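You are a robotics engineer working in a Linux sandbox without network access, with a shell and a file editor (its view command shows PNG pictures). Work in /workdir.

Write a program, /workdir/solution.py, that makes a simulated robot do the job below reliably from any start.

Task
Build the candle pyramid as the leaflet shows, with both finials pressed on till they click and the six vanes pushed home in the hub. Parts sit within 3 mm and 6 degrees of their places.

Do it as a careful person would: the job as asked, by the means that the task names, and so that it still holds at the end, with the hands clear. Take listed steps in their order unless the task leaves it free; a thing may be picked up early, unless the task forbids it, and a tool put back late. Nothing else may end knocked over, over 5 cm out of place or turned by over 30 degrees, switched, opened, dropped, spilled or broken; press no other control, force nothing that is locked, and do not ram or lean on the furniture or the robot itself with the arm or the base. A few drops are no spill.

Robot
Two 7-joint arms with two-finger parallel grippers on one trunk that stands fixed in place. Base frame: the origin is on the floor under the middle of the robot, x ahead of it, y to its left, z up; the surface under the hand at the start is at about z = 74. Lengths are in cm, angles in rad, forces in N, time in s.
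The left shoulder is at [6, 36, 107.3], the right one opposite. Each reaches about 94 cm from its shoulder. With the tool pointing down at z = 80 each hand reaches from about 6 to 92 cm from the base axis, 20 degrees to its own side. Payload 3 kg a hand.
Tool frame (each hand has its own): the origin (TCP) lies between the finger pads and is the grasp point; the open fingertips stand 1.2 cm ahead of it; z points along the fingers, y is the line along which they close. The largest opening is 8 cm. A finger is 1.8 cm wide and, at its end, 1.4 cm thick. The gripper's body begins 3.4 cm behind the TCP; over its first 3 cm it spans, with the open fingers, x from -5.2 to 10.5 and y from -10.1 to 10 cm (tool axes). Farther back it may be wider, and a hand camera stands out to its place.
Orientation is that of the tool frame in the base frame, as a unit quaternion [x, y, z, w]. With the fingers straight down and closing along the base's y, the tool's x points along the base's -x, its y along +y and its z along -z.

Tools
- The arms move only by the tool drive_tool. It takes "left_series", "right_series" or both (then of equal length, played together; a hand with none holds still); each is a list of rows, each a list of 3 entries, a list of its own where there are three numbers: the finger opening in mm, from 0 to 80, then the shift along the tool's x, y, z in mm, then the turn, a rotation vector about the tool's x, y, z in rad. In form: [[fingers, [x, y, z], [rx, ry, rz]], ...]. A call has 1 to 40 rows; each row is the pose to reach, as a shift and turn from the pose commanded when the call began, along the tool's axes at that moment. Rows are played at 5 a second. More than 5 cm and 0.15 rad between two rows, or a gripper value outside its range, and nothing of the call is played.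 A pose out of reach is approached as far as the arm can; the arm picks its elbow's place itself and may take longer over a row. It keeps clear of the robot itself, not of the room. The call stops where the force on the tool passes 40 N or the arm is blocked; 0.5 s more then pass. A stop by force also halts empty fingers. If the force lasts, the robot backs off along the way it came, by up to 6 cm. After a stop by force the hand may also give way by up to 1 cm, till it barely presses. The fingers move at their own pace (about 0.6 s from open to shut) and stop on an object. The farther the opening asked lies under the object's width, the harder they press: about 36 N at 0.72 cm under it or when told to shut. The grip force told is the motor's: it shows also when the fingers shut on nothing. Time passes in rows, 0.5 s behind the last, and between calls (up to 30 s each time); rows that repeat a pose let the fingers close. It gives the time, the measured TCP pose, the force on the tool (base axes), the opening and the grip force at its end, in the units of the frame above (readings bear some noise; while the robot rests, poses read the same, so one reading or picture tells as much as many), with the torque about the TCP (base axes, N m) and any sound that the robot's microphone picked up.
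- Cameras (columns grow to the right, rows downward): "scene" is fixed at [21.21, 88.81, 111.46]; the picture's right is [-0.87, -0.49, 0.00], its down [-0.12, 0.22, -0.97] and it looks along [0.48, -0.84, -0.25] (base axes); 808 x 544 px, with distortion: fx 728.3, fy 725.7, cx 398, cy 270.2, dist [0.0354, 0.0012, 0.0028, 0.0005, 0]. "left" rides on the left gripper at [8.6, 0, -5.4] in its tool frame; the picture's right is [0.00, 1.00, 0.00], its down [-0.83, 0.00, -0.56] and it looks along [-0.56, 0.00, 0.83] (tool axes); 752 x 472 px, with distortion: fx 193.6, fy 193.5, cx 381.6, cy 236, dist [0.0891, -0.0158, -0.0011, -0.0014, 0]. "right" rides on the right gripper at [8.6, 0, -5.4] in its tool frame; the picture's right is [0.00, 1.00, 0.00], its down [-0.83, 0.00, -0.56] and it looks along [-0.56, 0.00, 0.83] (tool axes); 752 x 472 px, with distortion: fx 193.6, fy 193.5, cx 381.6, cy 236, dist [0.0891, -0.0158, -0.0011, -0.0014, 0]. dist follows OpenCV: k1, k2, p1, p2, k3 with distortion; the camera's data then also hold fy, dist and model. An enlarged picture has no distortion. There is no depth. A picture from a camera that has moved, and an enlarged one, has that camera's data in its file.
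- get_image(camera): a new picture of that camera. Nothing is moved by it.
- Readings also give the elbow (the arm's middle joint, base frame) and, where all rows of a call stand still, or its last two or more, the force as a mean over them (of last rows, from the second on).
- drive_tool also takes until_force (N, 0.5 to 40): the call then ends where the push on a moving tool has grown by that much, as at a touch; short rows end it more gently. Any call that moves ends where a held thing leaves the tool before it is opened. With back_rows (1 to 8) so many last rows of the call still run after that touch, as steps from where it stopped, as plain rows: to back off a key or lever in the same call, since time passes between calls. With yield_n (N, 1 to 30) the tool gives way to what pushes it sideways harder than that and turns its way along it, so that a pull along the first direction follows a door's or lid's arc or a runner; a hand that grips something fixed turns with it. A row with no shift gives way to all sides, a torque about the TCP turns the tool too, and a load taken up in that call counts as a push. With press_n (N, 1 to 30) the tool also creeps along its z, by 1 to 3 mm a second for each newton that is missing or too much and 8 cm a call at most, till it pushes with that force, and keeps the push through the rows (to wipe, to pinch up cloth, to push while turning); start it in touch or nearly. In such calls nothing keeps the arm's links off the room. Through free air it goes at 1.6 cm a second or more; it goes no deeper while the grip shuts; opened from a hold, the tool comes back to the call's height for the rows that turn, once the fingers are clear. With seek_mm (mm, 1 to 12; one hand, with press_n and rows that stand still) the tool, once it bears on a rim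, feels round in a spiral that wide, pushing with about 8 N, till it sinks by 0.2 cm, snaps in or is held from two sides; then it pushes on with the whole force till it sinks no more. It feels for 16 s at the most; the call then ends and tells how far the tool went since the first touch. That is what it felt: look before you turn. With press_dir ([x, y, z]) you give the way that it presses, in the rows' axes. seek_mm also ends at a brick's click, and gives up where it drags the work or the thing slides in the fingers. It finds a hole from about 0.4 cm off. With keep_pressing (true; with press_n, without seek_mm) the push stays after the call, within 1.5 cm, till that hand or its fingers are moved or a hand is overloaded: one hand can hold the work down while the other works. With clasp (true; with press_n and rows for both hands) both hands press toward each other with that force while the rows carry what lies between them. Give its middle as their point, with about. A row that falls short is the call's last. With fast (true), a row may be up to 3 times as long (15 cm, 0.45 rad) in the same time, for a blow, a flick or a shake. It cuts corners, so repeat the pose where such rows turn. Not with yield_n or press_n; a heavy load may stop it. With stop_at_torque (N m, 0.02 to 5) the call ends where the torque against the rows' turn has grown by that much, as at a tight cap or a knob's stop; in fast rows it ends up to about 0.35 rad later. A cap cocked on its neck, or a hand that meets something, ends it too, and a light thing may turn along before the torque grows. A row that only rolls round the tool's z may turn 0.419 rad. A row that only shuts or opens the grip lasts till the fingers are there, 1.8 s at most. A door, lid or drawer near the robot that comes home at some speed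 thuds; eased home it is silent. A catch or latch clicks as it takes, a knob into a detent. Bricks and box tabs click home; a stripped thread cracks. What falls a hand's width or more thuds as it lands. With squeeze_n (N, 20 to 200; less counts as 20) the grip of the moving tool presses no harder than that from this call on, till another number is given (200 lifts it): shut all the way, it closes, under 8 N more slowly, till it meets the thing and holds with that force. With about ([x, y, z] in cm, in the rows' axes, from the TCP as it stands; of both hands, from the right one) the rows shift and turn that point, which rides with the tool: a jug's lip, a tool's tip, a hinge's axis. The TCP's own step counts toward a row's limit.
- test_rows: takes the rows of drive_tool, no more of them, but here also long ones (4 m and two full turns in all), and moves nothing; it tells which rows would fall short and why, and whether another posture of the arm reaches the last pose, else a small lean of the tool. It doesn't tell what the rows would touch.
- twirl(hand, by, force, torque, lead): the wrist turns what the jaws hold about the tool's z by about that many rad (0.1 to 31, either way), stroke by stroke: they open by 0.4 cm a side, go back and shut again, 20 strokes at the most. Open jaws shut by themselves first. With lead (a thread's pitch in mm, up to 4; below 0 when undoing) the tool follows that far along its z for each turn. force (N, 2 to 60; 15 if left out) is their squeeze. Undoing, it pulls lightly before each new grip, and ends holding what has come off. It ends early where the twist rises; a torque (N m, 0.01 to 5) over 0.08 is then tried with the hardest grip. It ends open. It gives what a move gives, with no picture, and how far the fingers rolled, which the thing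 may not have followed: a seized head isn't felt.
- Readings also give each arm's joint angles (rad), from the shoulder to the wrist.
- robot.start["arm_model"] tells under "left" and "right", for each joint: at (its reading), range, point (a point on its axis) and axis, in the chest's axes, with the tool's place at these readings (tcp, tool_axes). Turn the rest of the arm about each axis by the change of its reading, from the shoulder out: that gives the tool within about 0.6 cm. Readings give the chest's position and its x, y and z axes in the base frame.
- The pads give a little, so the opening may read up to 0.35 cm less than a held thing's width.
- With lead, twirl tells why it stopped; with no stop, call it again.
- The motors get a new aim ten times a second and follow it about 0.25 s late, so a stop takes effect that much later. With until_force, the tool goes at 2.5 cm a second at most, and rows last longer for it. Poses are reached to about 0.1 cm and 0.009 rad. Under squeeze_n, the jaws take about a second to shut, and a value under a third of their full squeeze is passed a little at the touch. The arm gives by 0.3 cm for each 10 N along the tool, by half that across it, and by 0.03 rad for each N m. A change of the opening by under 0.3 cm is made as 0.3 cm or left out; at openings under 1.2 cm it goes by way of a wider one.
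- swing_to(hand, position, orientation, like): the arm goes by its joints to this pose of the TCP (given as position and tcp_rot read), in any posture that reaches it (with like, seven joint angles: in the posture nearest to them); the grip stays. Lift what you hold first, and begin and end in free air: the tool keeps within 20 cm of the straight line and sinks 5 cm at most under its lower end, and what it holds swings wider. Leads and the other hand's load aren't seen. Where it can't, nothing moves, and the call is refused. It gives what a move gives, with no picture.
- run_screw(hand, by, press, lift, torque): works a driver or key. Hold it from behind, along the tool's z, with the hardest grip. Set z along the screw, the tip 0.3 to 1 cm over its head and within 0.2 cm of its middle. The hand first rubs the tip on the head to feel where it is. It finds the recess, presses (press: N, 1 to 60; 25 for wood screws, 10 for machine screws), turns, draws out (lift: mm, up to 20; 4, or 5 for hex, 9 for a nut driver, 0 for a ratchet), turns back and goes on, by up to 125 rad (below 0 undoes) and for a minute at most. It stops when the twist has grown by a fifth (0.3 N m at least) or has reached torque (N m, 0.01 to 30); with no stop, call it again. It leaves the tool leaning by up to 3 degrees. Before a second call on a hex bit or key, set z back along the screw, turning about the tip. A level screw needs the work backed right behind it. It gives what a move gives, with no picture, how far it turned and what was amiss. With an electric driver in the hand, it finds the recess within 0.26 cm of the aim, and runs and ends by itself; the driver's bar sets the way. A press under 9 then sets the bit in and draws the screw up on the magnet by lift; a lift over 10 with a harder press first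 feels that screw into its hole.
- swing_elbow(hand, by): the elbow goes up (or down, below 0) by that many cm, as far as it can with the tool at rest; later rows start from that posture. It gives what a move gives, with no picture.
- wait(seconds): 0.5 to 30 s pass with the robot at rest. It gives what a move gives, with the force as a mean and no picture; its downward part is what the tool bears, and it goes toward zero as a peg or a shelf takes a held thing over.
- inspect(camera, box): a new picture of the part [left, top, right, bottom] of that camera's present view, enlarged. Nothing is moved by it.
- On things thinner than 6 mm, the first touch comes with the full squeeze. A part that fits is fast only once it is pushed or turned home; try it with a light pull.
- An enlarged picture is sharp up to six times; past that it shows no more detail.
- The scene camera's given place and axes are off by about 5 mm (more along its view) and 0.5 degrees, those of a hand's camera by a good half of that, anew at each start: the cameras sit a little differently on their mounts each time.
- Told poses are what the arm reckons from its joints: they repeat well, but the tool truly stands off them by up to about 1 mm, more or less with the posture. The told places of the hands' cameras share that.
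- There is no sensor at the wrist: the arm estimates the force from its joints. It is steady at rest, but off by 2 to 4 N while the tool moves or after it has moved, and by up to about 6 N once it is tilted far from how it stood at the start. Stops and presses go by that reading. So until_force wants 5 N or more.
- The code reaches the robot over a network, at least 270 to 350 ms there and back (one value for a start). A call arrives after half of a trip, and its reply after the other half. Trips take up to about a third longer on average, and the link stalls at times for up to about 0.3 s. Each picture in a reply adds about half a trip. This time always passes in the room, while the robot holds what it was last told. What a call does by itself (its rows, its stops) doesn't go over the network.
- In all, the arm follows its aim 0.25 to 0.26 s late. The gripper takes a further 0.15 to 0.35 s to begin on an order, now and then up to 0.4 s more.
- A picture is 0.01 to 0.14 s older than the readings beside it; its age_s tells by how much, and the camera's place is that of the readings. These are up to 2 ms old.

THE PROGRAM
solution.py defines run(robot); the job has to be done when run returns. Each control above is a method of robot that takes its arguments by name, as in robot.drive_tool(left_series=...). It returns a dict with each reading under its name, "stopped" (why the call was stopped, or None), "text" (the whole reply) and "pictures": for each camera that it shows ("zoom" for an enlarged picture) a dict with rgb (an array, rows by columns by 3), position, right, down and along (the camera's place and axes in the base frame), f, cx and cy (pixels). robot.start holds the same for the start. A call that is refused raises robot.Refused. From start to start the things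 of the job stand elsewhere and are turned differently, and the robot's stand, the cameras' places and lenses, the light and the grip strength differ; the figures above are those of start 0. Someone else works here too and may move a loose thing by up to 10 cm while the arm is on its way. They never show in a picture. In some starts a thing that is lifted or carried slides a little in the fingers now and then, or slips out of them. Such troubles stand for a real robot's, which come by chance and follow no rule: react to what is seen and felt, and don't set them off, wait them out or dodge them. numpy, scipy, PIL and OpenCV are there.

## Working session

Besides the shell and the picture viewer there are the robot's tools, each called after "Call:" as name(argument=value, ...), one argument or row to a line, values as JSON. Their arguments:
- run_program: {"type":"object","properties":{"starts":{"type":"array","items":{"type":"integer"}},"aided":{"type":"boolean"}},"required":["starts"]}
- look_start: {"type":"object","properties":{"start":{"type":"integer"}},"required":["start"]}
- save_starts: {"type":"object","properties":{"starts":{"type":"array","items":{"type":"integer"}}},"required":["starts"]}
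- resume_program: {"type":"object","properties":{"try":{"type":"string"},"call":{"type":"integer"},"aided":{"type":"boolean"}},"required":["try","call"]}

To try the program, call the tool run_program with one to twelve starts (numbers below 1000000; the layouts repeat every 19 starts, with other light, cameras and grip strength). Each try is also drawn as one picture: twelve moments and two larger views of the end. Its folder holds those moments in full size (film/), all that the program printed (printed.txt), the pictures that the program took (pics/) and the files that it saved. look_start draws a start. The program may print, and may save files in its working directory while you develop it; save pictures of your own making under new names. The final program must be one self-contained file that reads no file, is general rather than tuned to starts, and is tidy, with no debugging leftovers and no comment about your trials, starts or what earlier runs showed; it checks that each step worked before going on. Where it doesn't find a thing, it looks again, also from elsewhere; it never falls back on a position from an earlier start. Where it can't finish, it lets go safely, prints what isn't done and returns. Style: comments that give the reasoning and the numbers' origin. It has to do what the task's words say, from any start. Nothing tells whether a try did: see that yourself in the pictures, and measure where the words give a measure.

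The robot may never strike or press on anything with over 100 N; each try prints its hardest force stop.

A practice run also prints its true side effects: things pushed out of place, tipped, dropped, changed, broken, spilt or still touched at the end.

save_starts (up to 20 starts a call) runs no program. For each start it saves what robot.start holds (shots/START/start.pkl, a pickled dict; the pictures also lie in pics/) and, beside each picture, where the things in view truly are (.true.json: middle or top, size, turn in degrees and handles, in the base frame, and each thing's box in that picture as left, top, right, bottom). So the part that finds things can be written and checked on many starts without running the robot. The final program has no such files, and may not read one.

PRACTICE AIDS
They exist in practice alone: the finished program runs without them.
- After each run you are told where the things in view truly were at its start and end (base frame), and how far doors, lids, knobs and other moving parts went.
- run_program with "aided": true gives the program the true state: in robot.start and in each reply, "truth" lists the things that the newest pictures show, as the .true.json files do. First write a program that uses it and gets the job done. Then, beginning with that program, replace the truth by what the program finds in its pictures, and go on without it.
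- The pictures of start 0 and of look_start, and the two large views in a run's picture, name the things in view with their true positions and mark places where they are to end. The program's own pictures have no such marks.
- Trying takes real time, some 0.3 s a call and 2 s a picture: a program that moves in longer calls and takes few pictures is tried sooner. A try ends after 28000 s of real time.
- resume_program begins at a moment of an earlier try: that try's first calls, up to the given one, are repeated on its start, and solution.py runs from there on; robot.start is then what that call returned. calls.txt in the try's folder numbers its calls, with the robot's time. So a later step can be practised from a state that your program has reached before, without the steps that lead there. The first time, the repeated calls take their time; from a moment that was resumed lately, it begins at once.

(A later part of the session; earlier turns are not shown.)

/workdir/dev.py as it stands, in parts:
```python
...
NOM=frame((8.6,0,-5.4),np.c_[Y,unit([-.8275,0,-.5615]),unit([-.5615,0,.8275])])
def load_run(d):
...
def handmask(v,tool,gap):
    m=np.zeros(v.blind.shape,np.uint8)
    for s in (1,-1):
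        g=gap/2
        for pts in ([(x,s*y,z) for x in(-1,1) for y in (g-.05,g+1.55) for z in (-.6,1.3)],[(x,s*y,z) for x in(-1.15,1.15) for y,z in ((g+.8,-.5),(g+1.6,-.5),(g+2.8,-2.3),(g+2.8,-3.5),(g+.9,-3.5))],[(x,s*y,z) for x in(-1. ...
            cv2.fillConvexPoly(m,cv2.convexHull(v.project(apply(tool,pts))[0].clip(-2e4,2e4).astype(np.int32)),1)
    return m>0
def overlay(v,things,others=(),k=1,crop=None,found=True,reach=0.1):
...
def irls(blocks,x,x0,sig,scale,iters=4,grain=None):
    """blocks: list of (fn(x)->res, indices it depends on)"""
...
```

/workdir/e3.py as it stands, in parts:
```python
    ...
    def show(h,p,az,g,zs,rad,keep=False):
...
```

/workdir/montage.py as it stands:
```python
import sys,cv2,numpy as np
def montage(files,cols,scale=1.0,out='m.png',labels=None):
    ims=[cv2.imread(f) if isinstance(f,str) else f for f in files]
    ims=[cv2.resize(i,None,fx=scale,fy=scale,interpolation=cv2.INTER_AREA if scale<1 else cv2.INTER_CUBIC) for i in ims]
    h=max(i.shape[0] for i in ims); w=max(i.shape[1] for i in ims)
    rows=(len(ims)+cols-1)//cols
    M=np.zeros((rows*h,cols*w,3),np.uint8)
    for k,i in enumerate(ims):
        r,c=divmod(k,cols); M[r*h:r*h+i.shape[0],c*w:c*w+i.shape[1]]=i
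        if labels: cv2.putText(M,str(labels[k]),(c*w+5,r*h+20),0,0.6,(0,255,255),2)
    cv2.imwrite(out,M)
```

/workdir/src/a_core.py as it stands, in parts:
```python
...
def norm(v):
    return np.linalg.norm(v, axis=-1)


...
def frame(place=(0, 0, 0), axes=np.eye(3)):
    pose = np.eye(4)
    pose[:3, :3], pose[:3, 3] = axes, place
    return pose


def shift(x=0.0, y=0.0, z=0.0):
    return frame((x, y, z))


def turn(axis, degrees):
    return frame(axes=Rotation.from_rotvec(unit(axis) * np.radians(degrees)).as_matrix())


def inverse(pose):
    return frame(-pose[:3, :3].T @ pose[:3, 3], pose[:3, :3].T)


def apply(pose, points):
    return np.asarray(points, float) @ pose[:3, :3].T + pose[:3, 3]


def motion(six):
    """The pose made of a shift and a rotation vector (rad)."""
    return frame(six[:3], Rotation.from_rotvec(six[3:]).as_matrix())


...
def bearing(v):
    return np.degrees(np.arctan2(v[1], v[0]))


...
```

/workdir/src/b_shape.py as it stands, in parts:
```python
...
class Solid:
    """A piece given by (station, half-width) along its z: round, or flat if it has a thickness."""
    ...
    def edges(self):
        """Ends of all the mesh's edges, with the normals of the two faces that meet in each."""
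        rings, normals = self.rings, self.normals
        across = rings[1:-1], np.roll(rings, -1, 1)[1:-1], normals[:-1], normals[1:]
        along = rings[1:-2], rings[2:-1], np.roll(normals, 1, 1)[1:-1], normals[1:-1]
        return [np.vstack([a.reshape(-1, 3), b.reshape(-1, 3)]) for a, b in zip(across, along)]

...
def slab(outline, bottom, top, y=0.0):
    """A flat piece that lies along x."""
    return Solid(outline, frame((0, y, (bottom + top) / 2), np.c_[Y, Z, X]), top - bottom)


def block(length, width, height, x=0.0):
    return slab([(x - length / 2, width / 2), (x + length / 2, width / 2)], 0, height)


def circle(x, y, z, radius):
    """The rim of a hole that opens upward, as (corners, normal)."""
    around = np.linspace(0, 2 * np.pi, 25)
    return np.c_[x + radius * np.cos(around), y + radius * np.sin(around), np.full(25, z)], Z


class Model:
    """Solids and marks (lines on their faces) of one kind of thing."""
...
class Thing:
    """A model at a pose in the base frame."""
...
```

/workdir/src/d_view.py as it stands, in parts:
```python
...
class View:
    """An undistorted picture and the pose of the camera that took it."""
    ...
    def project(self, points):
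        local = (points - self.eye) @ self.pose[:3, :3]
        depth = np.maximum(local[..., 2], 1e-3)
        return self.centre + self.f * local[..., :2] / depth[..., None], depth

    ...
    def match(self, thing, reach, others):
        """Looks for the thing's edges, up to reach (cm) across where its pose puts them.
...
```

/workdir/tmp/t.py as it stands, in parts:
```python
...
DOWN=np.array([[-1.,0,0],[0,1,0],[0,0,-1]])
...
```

View /workdir/tmp/m.png

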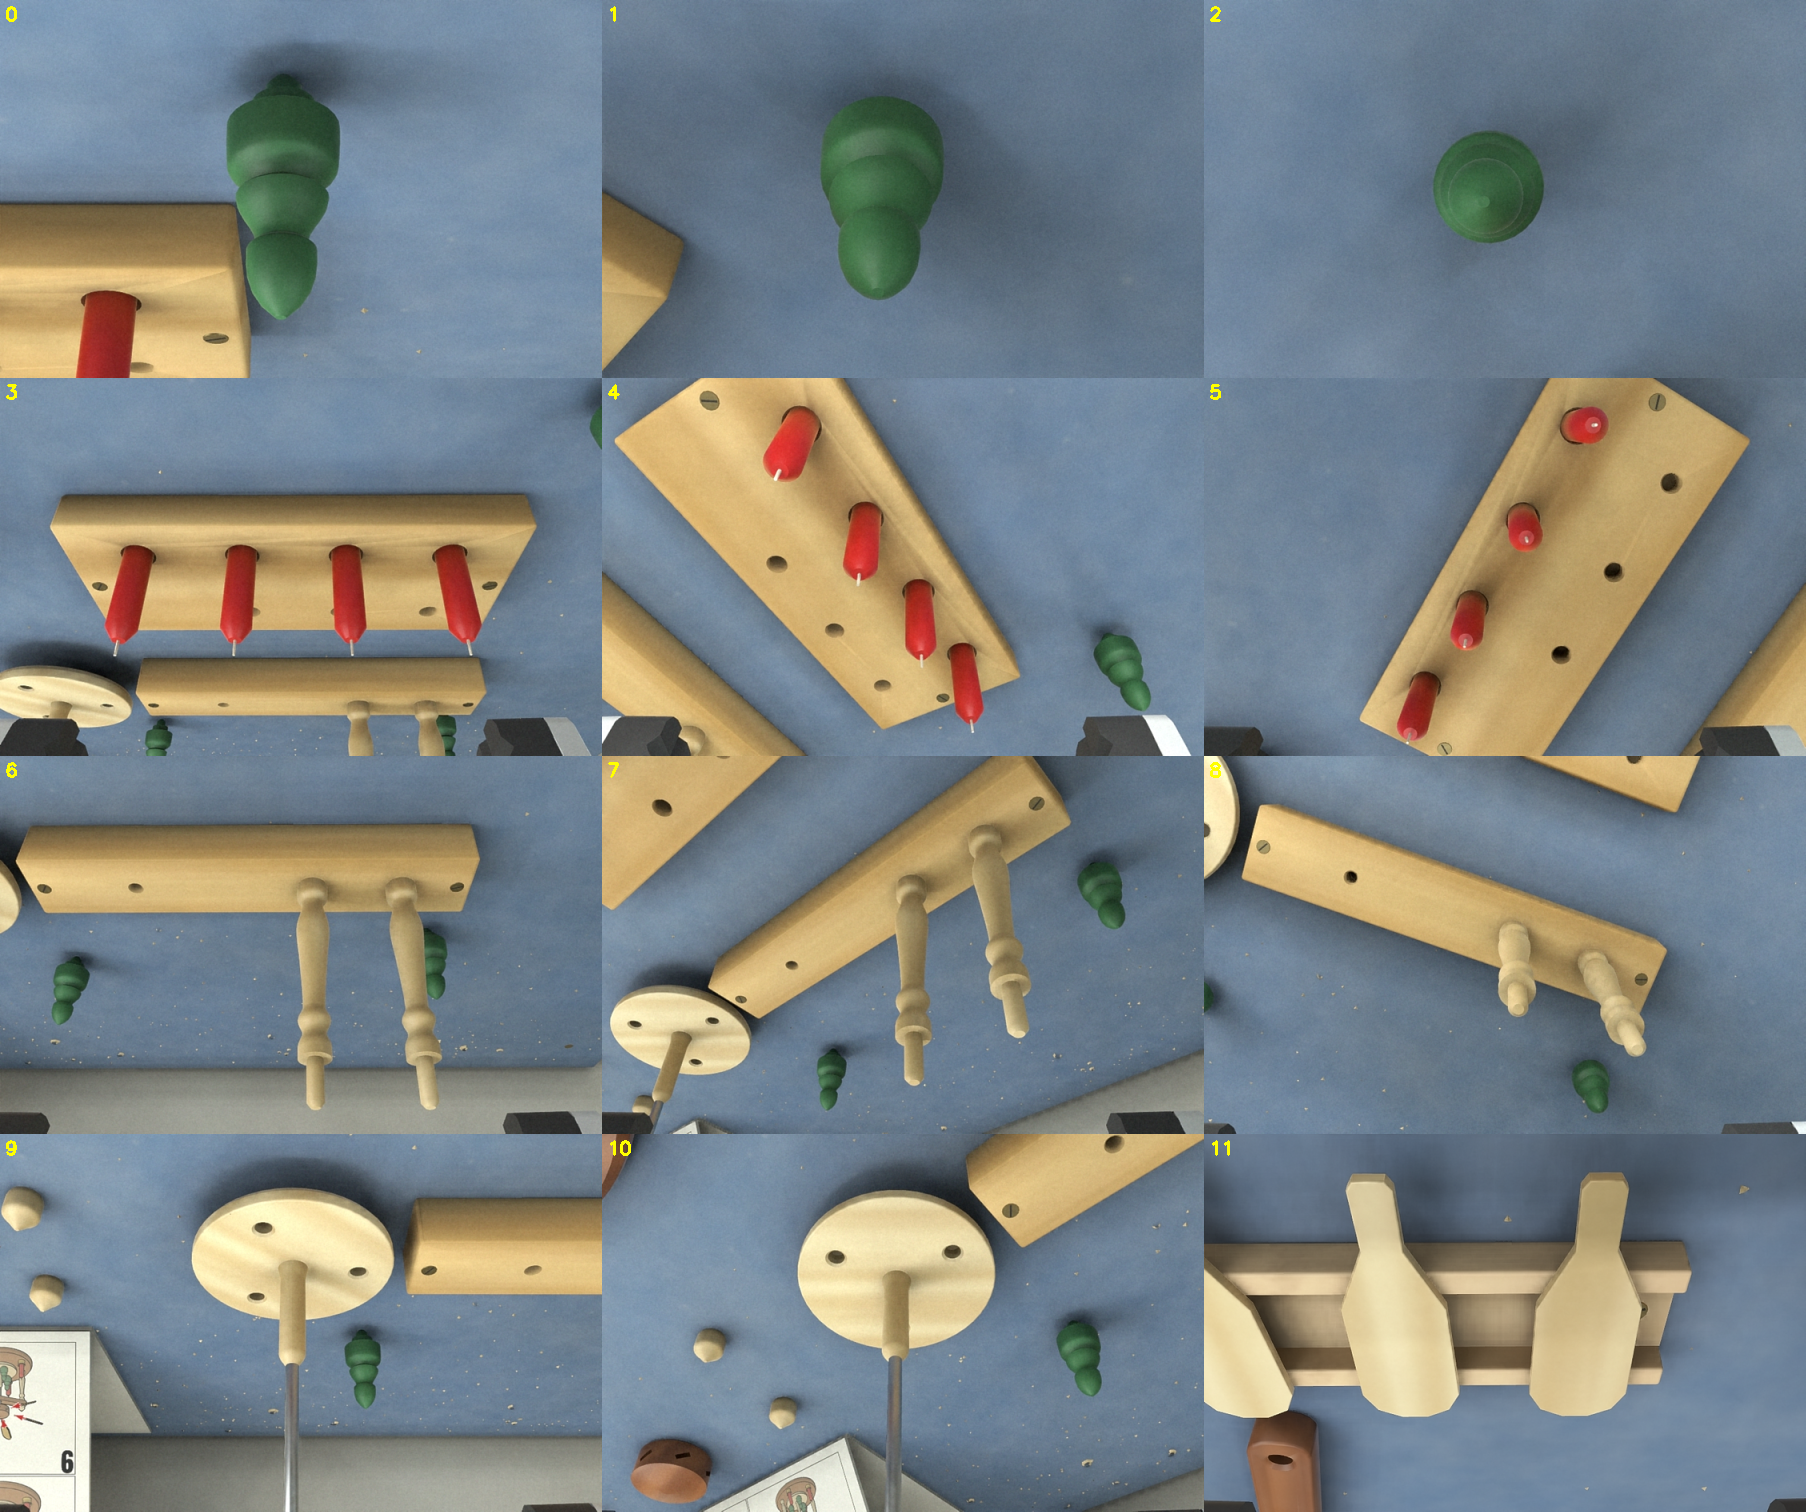

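View /workdir/tmp/m2.png

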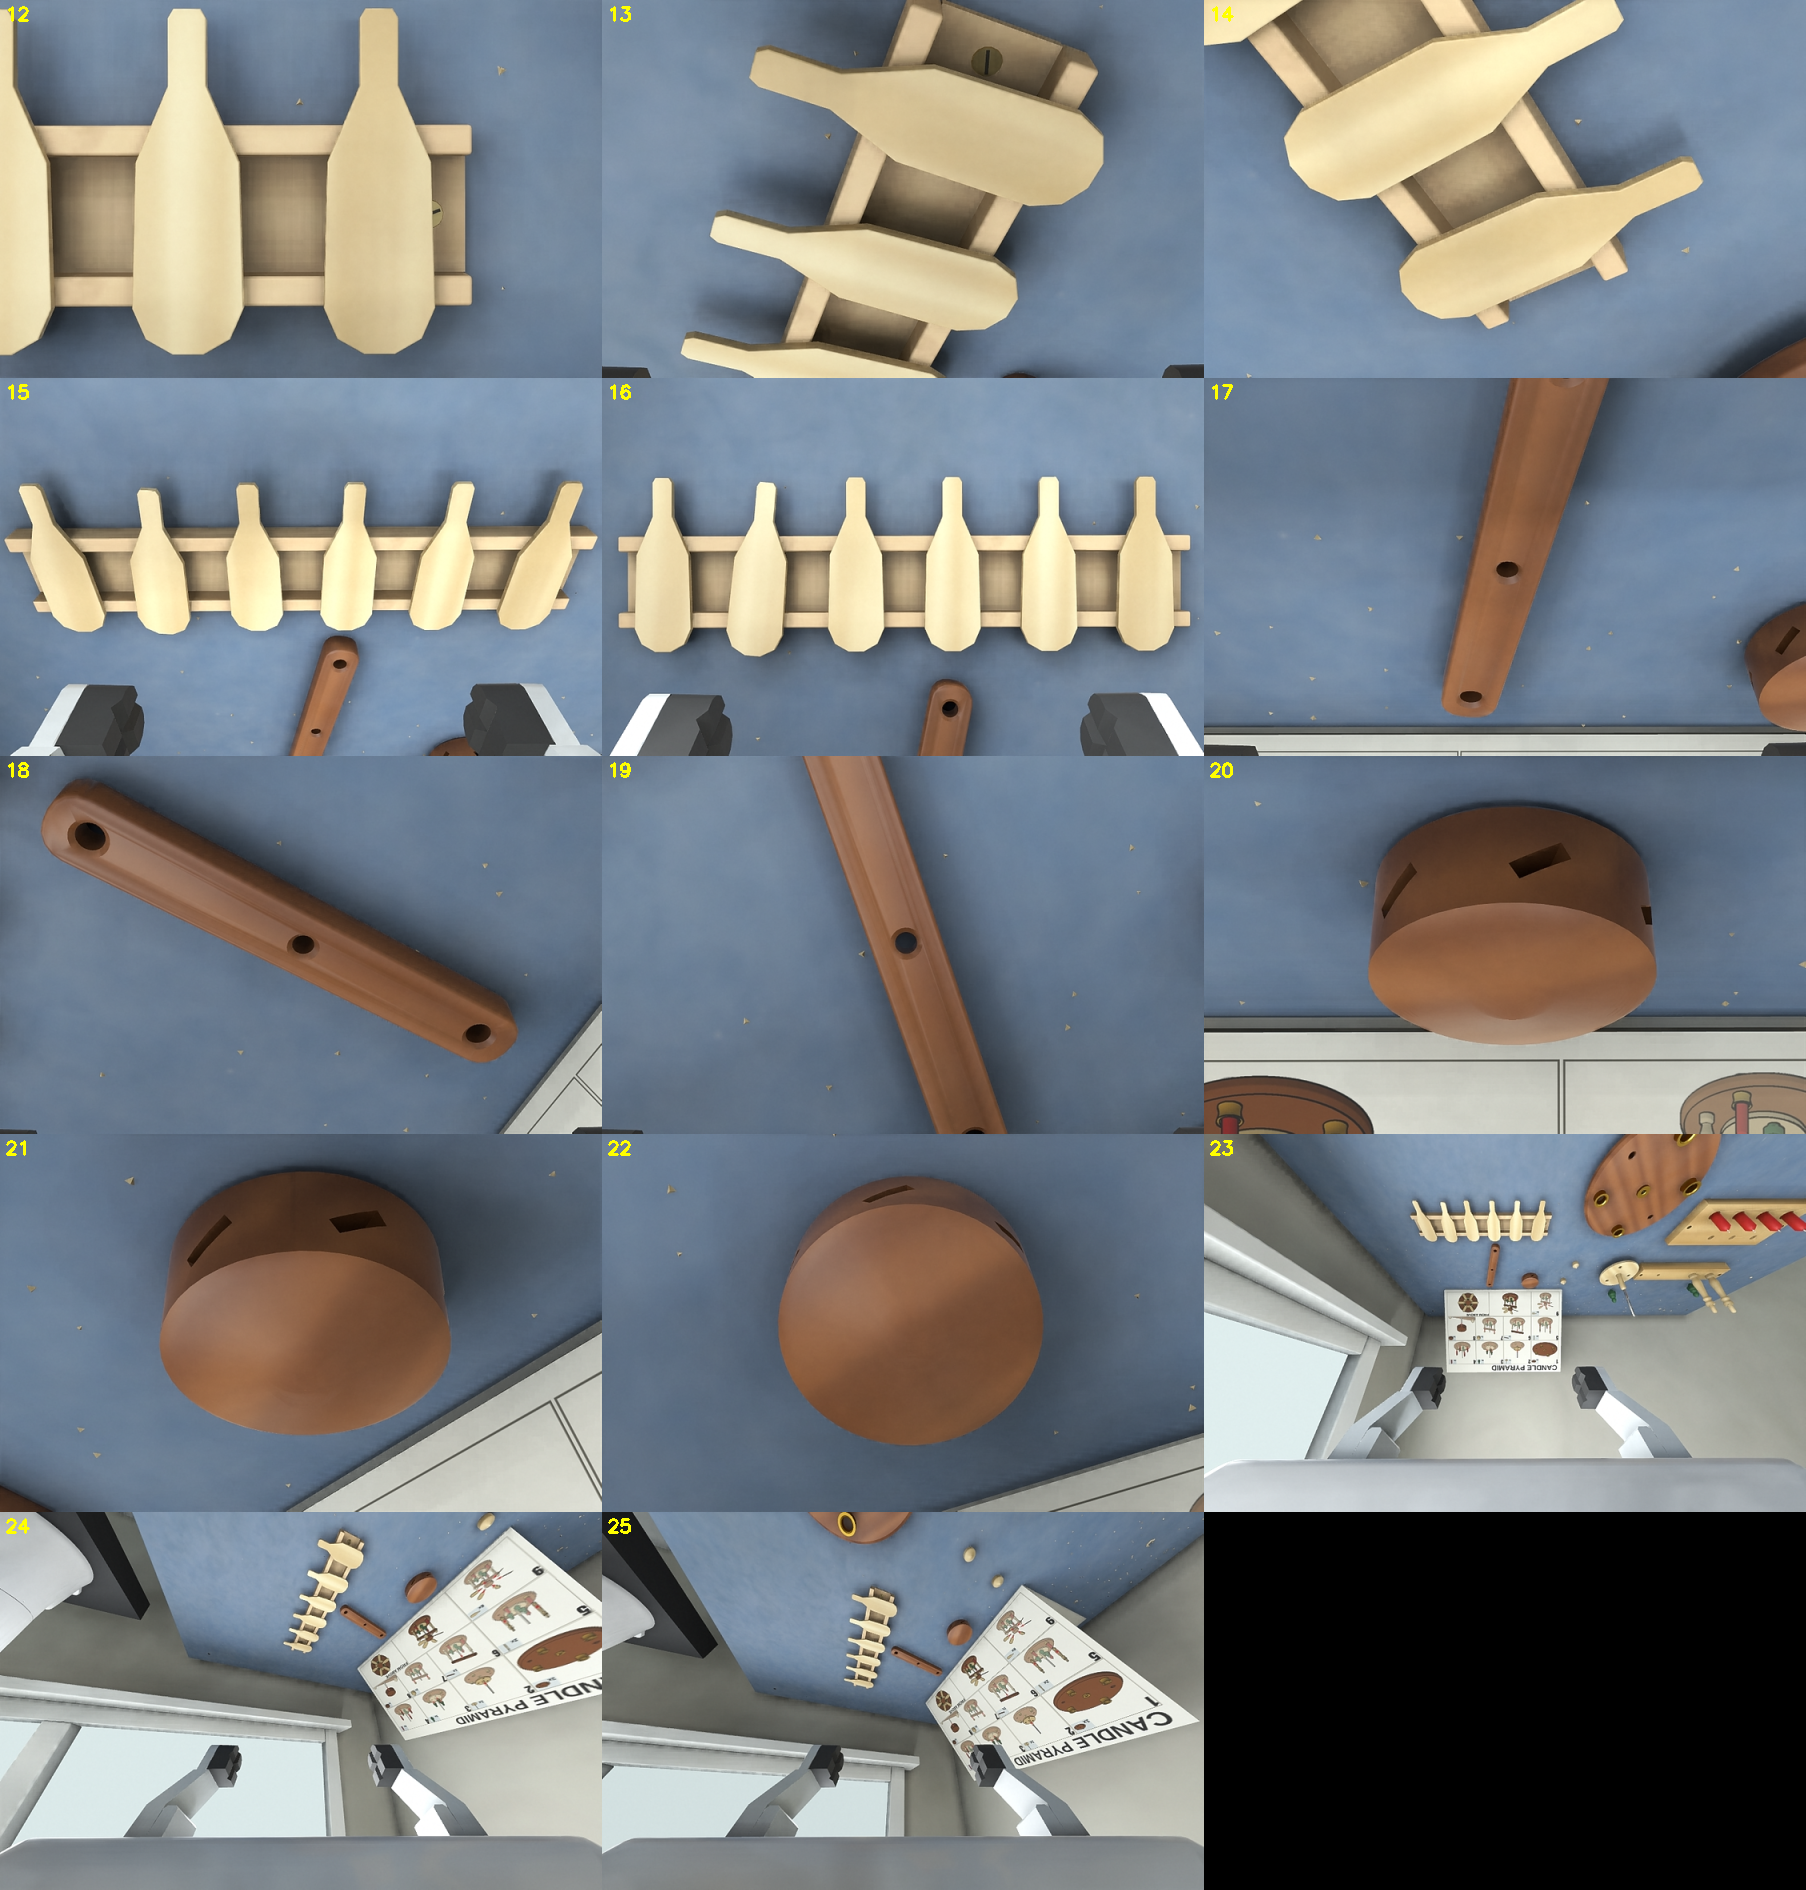

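```bash
cd /workdir && cat > tmp/geo.py <<'EOF'
import sys; sys.path.insert(0,'/workdir')
from dev import *
MT=pickle.load(open('tmp/fing2told.pkl','rb'))[1]
def mkview(x,s=3):
    T=x['told']@inverse(NOM); v=View(x['pic'],T@shift(z=.04)@MT[s,x['hand']]); v.blind=handmask(v,T,x['gap']); return v
SH=load_run('runs/009_start3'); VS=[mkview(x) for x in SH]
def segs(solids,marks):
    e=[s.edges()[:2] for s in solids]+[[l[:-1],l[1:]] for l,n in marks]
    return np.vstack([a for a,b in e]),np.vstack([b for a,b in e])
def refine(build,p,sig,items,rngs=(.2,.12,.08,.06,.05,.04),others=(),show=None,k=1):
    """items: (pose, pose sigma, views)"""
    n=len(p); p=np.array(p,float); nv=sum(len(i[2]) for i in items); x=np.r_[p,np.zeros(6*len(items)+3*nv)]; x0=x.copy()
    S=np.r_[np.broadcast_to(sig,n),np.concatenate([np.r_[i[1][:3],np.radians(i[1][3:])] for i in items]),[.03]*3*nv]+1e-5
    cache={}
    def SG(x):
        key=x[:n].tobytes()
        if key not in cache: cache[key]=segs(*build(x[:n]))
        return cache[key]
    for rng in rngs:
        cache.clear(); m=Model('m','m',*build(x[:n])); A,B=SG(x); D=B-A; bl=[]; j=0; ov=[]
        for i,(pose,_,views) in enumerate(items):
            for v in views:
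                a=n+6*i; b=n+6*len(items)+3*j; j+=1
                PO=lambda x,a=a,b=b,pose=pose: frame(x[b:b+3])@pose@motion(x[a:a+6])
                t=Thing(m,PO(x)); P,nn,uv,cl=v.match(t,rng,others); kk=cl>.4; P,nn,uv=P[kk],nn[kk],uv[kk]; ov.append((v,t))
                if len(P)<10: continue
                u=(((P[:,None]-A)*D).sum(2)/np.maximum((D*D).sum(1),1e-12)).clip(0,1); li=norm(A+u[...,None]*D-P[:,None]).argmin(1); u=u[np.arange(len(P)),li]
                def fn(x,v=v,PO=PO,li=li,u=u,nn=nn,uv=uv):
                    A,B=SG(x); px,d=v.project(apply(PO(x),A[li]+u[:,None]*(B-A)[li])); return ((px-uv)*nn).sum(1)*d/v.f
                bl.append((fn,list(range(n))+list(range(a,a+6))+list(range(b,b+3))))
        x,sd=irls(bl,x,x0,S,max(rng/4,.012),iters=3)
    print('res mm',[round(10*float(np.median(abs(f(x)))),2) for f,_ in bl]); print('p',x[:n].round(2).tolist()); 
    for i,it in enumerate(items): T=it[0]@motion(x[n+6*i:n+6*i+6]); print(' at',T[:3,3],round(bearing(T[:3,0]),1))
    if show: montage([overlay(v,[t],others,k=k,crop=15,found=False) for v,t in ov][:show[1]],show[2],1,show[0])
    return x[:n]
ONT=(.2,.2,.01,.1,.1,2)
EOF
cat > tmp/g1.py <<'EOF'
exec(open('/workdir/tmp/geo.py').read())
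print('vane')
def vane(p): return [slab([(0,p[0]),(p[1],p[2]),(p[3],p[2]),(p[4],p[5]),(p[6],p[7]),(p[8],p[9]),(9,p[10])],-p[11]/2,p[11]/2)],[]
refine(vane,[.38,.2,.5,2.05,4,1.37,7.7,1.45,8.7,1.0,.4,.3],[.15]*11+[.02],[(shift(53.8,y,75.35),(.2,.2,.05,.1,.1,2),[VS[i] for i in (11,12,13,14,15,16)]) for y in (-18,-23)],show=('tmp/m.png',4,4))
print('bar')
def bar(p):
    o=[(p[0],p[1]),(p[2],p[3]),(8.3,p[4])]; o=[(-a,b) for a,b in o[::-1]]+o
    return [slab(o,0,p[5])],[circle(x,0,p[6],p[7]) for x in (-p[8],p[8])]+[circle(0,0,p[6],p[9])]
refine(bar,[7.3,1.1,8,.8,.4,1.3,1.28,.41,7,.34],.1,[(shift(72.7,-29.5,74)@turn(Z,169),ONT,[VS[i] for i in (15,16,17,18,19)])],show=('tmp/m2.png',5,3))
print('hub')
def hub(p):
    M=[]
    for a in range(0,360,60):
        w,t=p[3]/2,p[4]/2; c=np.array([(w,t),(0,t),(-w,t),(-w,-t),(0,-t),(w,-t),(w,t)]); c=apply(turn(X,p[5]*100),np.c_[0*c[:,0],c]); c[:,0]=np.sqrt(p[0]**2-c[:,1]**2); c[:,2]+=p[6]
        M.append((apply(turn(Z,a),c),apply(turn(Z,a),X)))
    return [Solid([(0,p[0]),(p[1],p[0]),(p[2],0.01)])],M
for yaw in (-70,-40):
  refine(hub,[2.7,2.15,2.4,1.1,.35,.30,1.15],[.1,.2,.01,.2,.1,.05,.2],[(shift(77.9,-17.7,74)@turn(Z,yaw),ONT,[VS[i] for i in (20,21,22,10)])],show=(f'tmp/h{-yaw}.png',3,3))
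montage(['tmp/m.png','tmp/h70.png'],1,.9,'tmp/m.png')
EOF
export OMP_NUM_THREADS=1; time python3 tmp/g1.py
```

```text
vane
res mm [0.04, 0.03, 0.02, 0.02, 0.03, 0.03, 0.04, 0.05, 0.02, 0.02, 0.04, 0.07]
p [0.34, 0.25, 0.49, 2.0, 4.01, 1.34, 7.81, 1.44, 8.6, 1.1, 0.39, 0.28]
 at [ 53.838 -17.959  75.347] -0.0
 at [ 53.838 -22.96   75.342] 0.0
bar
res mm [0.04, 0.04, 0.05, 0.05, 0.09]
p [7.41, 1.07, 7.98, 0.88, 0.37, 1.32, 1.21, 0.42, 7.0, 0.34]
 at [ 72.754 -29.471  74.004] 168.6
hub
res mm [0.03, 0.03, 0.02, 0.17]
p [2.7, 2.16, 2.4, 1.06, 0.35, 0.3, 1.25]
 at [ 77.972 -17.637  74.006] -70.2
res mm [0.04, 0.03, 0.02, 0.31]
p [2.7, 2.16, 2.4, 1.1, 0.35, 0.3, 1.13]
 at [ 77.972 -17.637  74.007] -40.0
real	0m2.798s
user	0m2.606s
sys	0m0.188s
```

View /workdir/tmp/m.png

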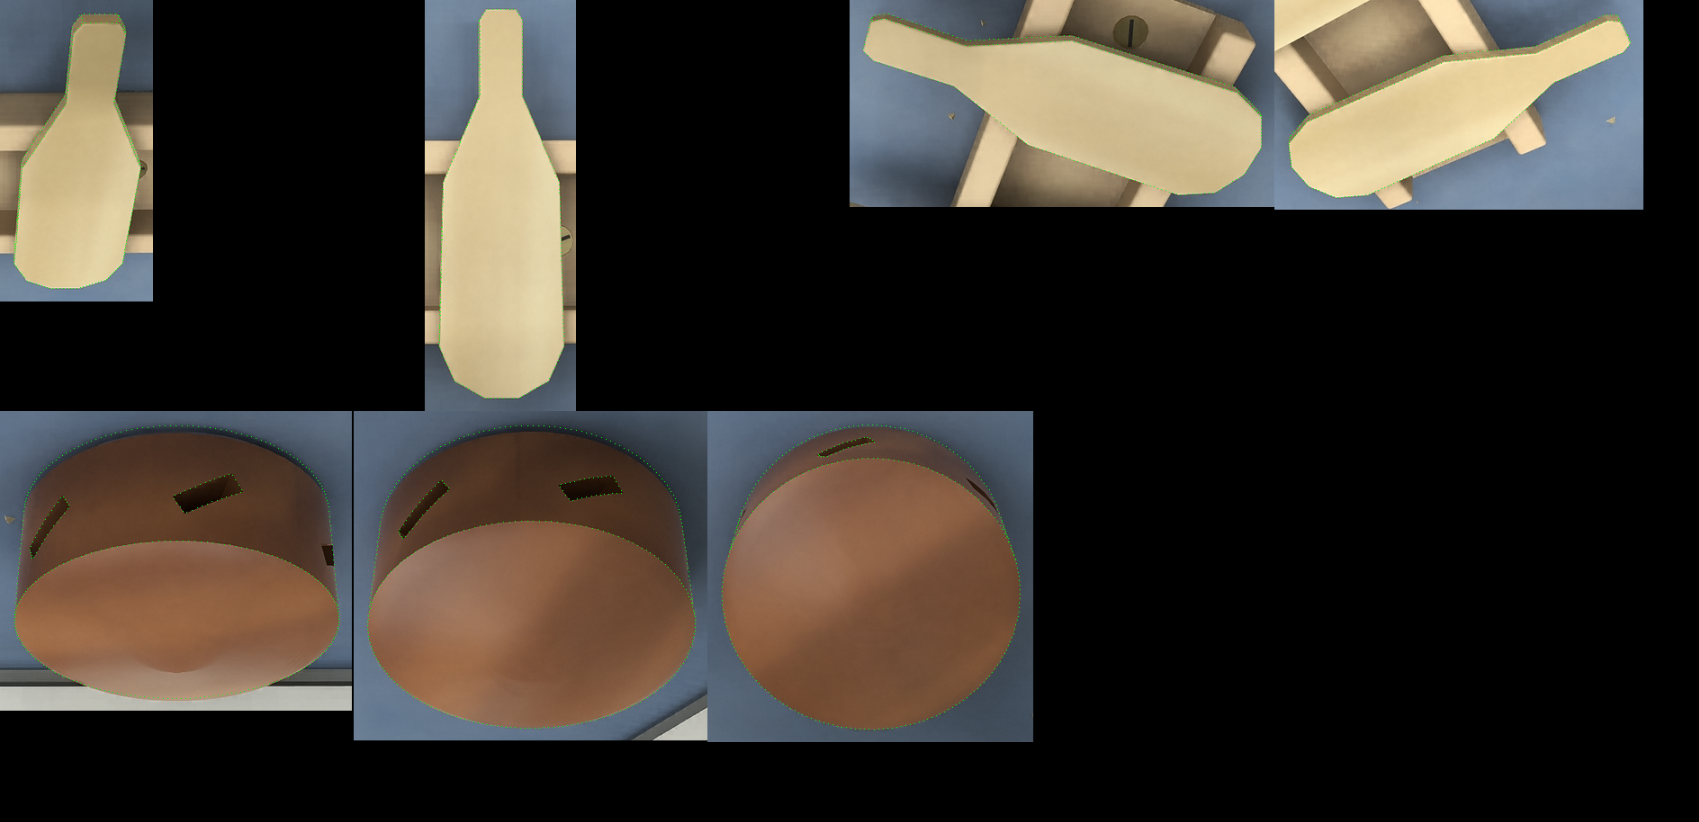

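```bash
cd /workdir && cat > tmp/g2.py <<'EOF'
exec(open('/workdir/tmp/geo.py').read())
S5={int(x['file'][-12:-9]):x for x in load_run('runs/005_start3')}
def lathe(o,fixz=(0,-1)):
    o=np.array(o,float); sig=np.full(o.shape,.06); sig[:,0]=.08; sig[list(fixz),0]=0.001
    def build(p):
        q=p[:o.size].reshape(-1,2).copy(); q[:,0]=np.maximum.accumulate(q[:,0]); q[:,1]=q[:,1].clip(.01); return [Solid(q)],[]
    return build,o.ravel(),sig.ravel()
def held(i,m,z):
    x=S5[i]; v=mkview(x); o=OTHER[x['hand']]; v.blind|=handmask(v,x[o],x[o+'gap'])
    best=None
    for dz in np.arange(-1,1.1,.25):
        t=Thing(m,x[o]@DOWN@shift(z=-z-dz)); q=fit(t,[v],(.1,.1,.3,2,2,.01),.3)
        if best is None or q>best[0]: best=(q,t.pose,dz)
    print(i,round(best[0],2),best[2]); return (best[1],(.1,.1,.2,1,1,.01),[v])
RK=Thing(Model('r','p',[block(9,22,2)]),shift(58.4,25.5,74)); PK=Thing(Model('r','p',[block(4,26,2.8)]),shift(73.5,26,74))
for name,o,items,hs,oth in [
 ('tree',[(0,.25),(.15,.4),(.65,.4),(.66,.7),(1.15,.7),(1.2,1.2),(2.35,1.15),(2.75,.65),(2.95,.93),(3.4,.8),(3.95,.52),(4.15,.68),(4.6,.65),(5.25,.4),(5.6,.05)],[(shift(48.9,37.9,74),ONT,VS[0:3])],[(45,3.3)],[]),
 ('candle',[(0,.55),(.15,.7),(5.15,.7),(5.8,.3)],[(shift(56.4,y,74.8),(.1,.1,.02,1,1,1),VS[3:6]) for y in (18,23,28,33)],[(65,4.4)],[RK]),
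 ('post',[(0,.3),(.12,.4),(1.3,.4),(1.31,.86),(2.1,.86),(2.6,.6),(3.3,.76),(4.3,.88),(6,.8),(9.1,.55),(9.5,.72),(9.8,.79),(10.1,.72),(10.6,.58),(11.1,.8),(11.75,.8),(11.76,.4),(13.95,.4),(14.1,.3)],[(shift(73.5,y,75.5),(.1,.1,.02,1,1,1),VS[6:9]) for y in (30,35)],[(86,11.4),(88,11.4),(90,11.4)],[PK]),
 ('tt',[(0,.2),(.12,.3),(1.6,.3),(1.61,.9),(1.9,.9),(1.91,4.85),(2.05,5),(2.75,5),(2.9,4.85),(2.91,.6),(7.7,.6),(8.2,.31),(16.55,.3),(16.7,.2)],[(shift(73.4,8,74),(.1,.1,.01,.5,.5,1),VS[9:12][:2])],[(109,15.5),(111,15.5),(113,15.5),(114,15.5)],[]),
 ('finial',[(0,.7),(.3,.85),(1.1,.85),(1.6,.5),(2,.05)],[],[(135,.8),(136,.8)],[]),
 ('hub',[(0,2.5),(.2,2.7),(2.16,2.7),(2.4,.3)],[(shift(77.97,-17.64,74),ONT,VS[20:23])],[(155,1.6),(156,1.6)],[])]:
    print(name); b,p,s=lathe(o,(0,) if name in('finial',) else (0,-1)); m=Model('m','m',*b(p))
    H=[held(i,m,z) for i,z in hs]
    refine(b,p,s,H+items,others=oth,show=(f'tmp/{name}.png',len(H)+1,5),k=1.5 if name in('tree','finial') else 1)
ims=[cv2.imread(f'tmp/{n}.png') for n in 'tree finial candle post tt hub'.split()]
W=1900; rows=[[]]; 
for im in ims:
    im=cv2.resize(im,None,fx=min(1,W/im.shape[1]),fy=min(1,W/im.shape[1]))
    if sum(i.shape[1] for i in rows[-1])+im.shape[1]>W: rows.append([])
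    rows[-1].append(im)
out=[]
for r in rows:
    if not r: continue
    h=max(i.shape[0] for i in r); a=np.hstack([np.pad(i,((0,h-i.shape[0]),(0,0),(0,0))) for i in r]); out.append(np.pad(a,((0,0),(0,W-a.shape[1]),(0,0))))
cv2.imwrite('tmp/m.png',np.vstack(out))
EOF
export OMP_NUM_THREADS=1; time python3 tmp/g2.py
```

```text
tree
45 0.59 0.25
res mm [0.02, 0.05, 0.04, 0.05]
p [-0.0, 0.22, 0.22, 0.39, 0.66, 0.4, 0.69, 0.69, 1.1, 0.69, 1.29, 1.19, 2.3, 1.14, 2.79, 0.64, 2.99, 0.95, 3.39, 0.82, 3.97, 0.49, 4.17, 0.7, 4.66, 0.68, 5.26, 0.43, 5.6, 0.08]
 at [ 59.937  14.906 104.262] -29.8
 at [48.895 37.922 74.   ] -0.1
candle
65 1.0 -0.25
res mm [0.03, 0.02, 0.06, 0.04, 0.03, 0.06, 0.05, 0.03, 0.04, 0.05, 0.03, 0.06, 0.05]
p [0.0, 0.57, 0.15, 0.68, 5.15, 0.69, 5.8, 0.3]
 at [ 59.997  14.794 103.597] -29.9
 at [56.447 18.033 74.805] 0.0
 at [56.38  23.037 74.8  ] 0.1
 at [56.384 28.008 74.805] 0.1
 at [56.359 33.003 74.806] 0.1
post
86 0.8 0.5
88 0.65 0.75
90 0.72 0.25
res mm [0.04, 0.05, 0.05, 0.06, 0.07, 0.05, 0.06, 0.05, 0.06]
p [0.0, 0.29, 0.12, 0.4, 1.3, 0.4, 1.31, 0.84, 2.16, 0.85, 2.59, 0.55, 3.33, 0.71, 4.33, 0.91, 6.03, 0.75, 9.12, 0.52, 9.55, 0.72, 9.81, 0.8, 10.06, 0.74, 10.52, 0.54, 11.12, 0.8, 11.8, 0.81, 11.76, 0.4, 13.86, 0.4, 14.1, 0.22]
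 at [60.065 14.91  96.128] -29.9
 at [60.055 14.865 96.137] -29.9
 at [60.05  14.941 96.13 ] -29.9
 at [73.492 30.051 75.503] 0.0
 at [73.481 35.046 75.503] -0.0
tt
109 0.49 0.0
111 0.81 0.5
113 0.66 -0.25
114 0.11 -0.5
res mm [0.09, 0.03, 0.05, 0.01, 0.1, 0.05]
p [-0.0, 0.19, 0.15, 0.29, 1.6, 0.3, 1.61, 0.89, 1.89, 0.9, 2.03, 4.84, 2.1, 4.97, 2.75, 4.99, 2.94, 4.81, 2.91, 0.61, 7.69, 0.61, 8.24, 0.3, 16.55, 0.29, 16.7, 0.2]
 at [60.117 14.888 92.685] -29.9
 at [60.058 14.769 92.429] -29.9
 at [60.119 14.818 92.685] -29.9
 at [61.752 17.946 91.514] 51.2
 at [73.426  8.021 74.   ] 0.2
finial
135 0.0 -1.0
136 0.0 -1.0
res mm []
p [0.0, 0.7, 0.3, 0.85, 1.1, 0.85, 1.6, 0.5, 2.0, 0.05]
 at [ 59.979 -15.02  108.2  ] 30.0
 at [ 54.43   -5.408 104.403] 117.7
hub
155 0.92 0.25
156 0.0 -1.0
res mm [0.04, 0.02, 0.01, 0.01]
p [0.0, 2.5, 0.2, 2.7, 2.21, 2.7, 2.4, 0.3]
 at [ 60.057 -15.04  106.376] 30.2
 at [ 54.859  -6.087 104.433] 119.4
 at [ 77.926 -17.621  74.001] -1.8
real	0m9.335s
user	0m8.891s
sys	0m0.392s
```

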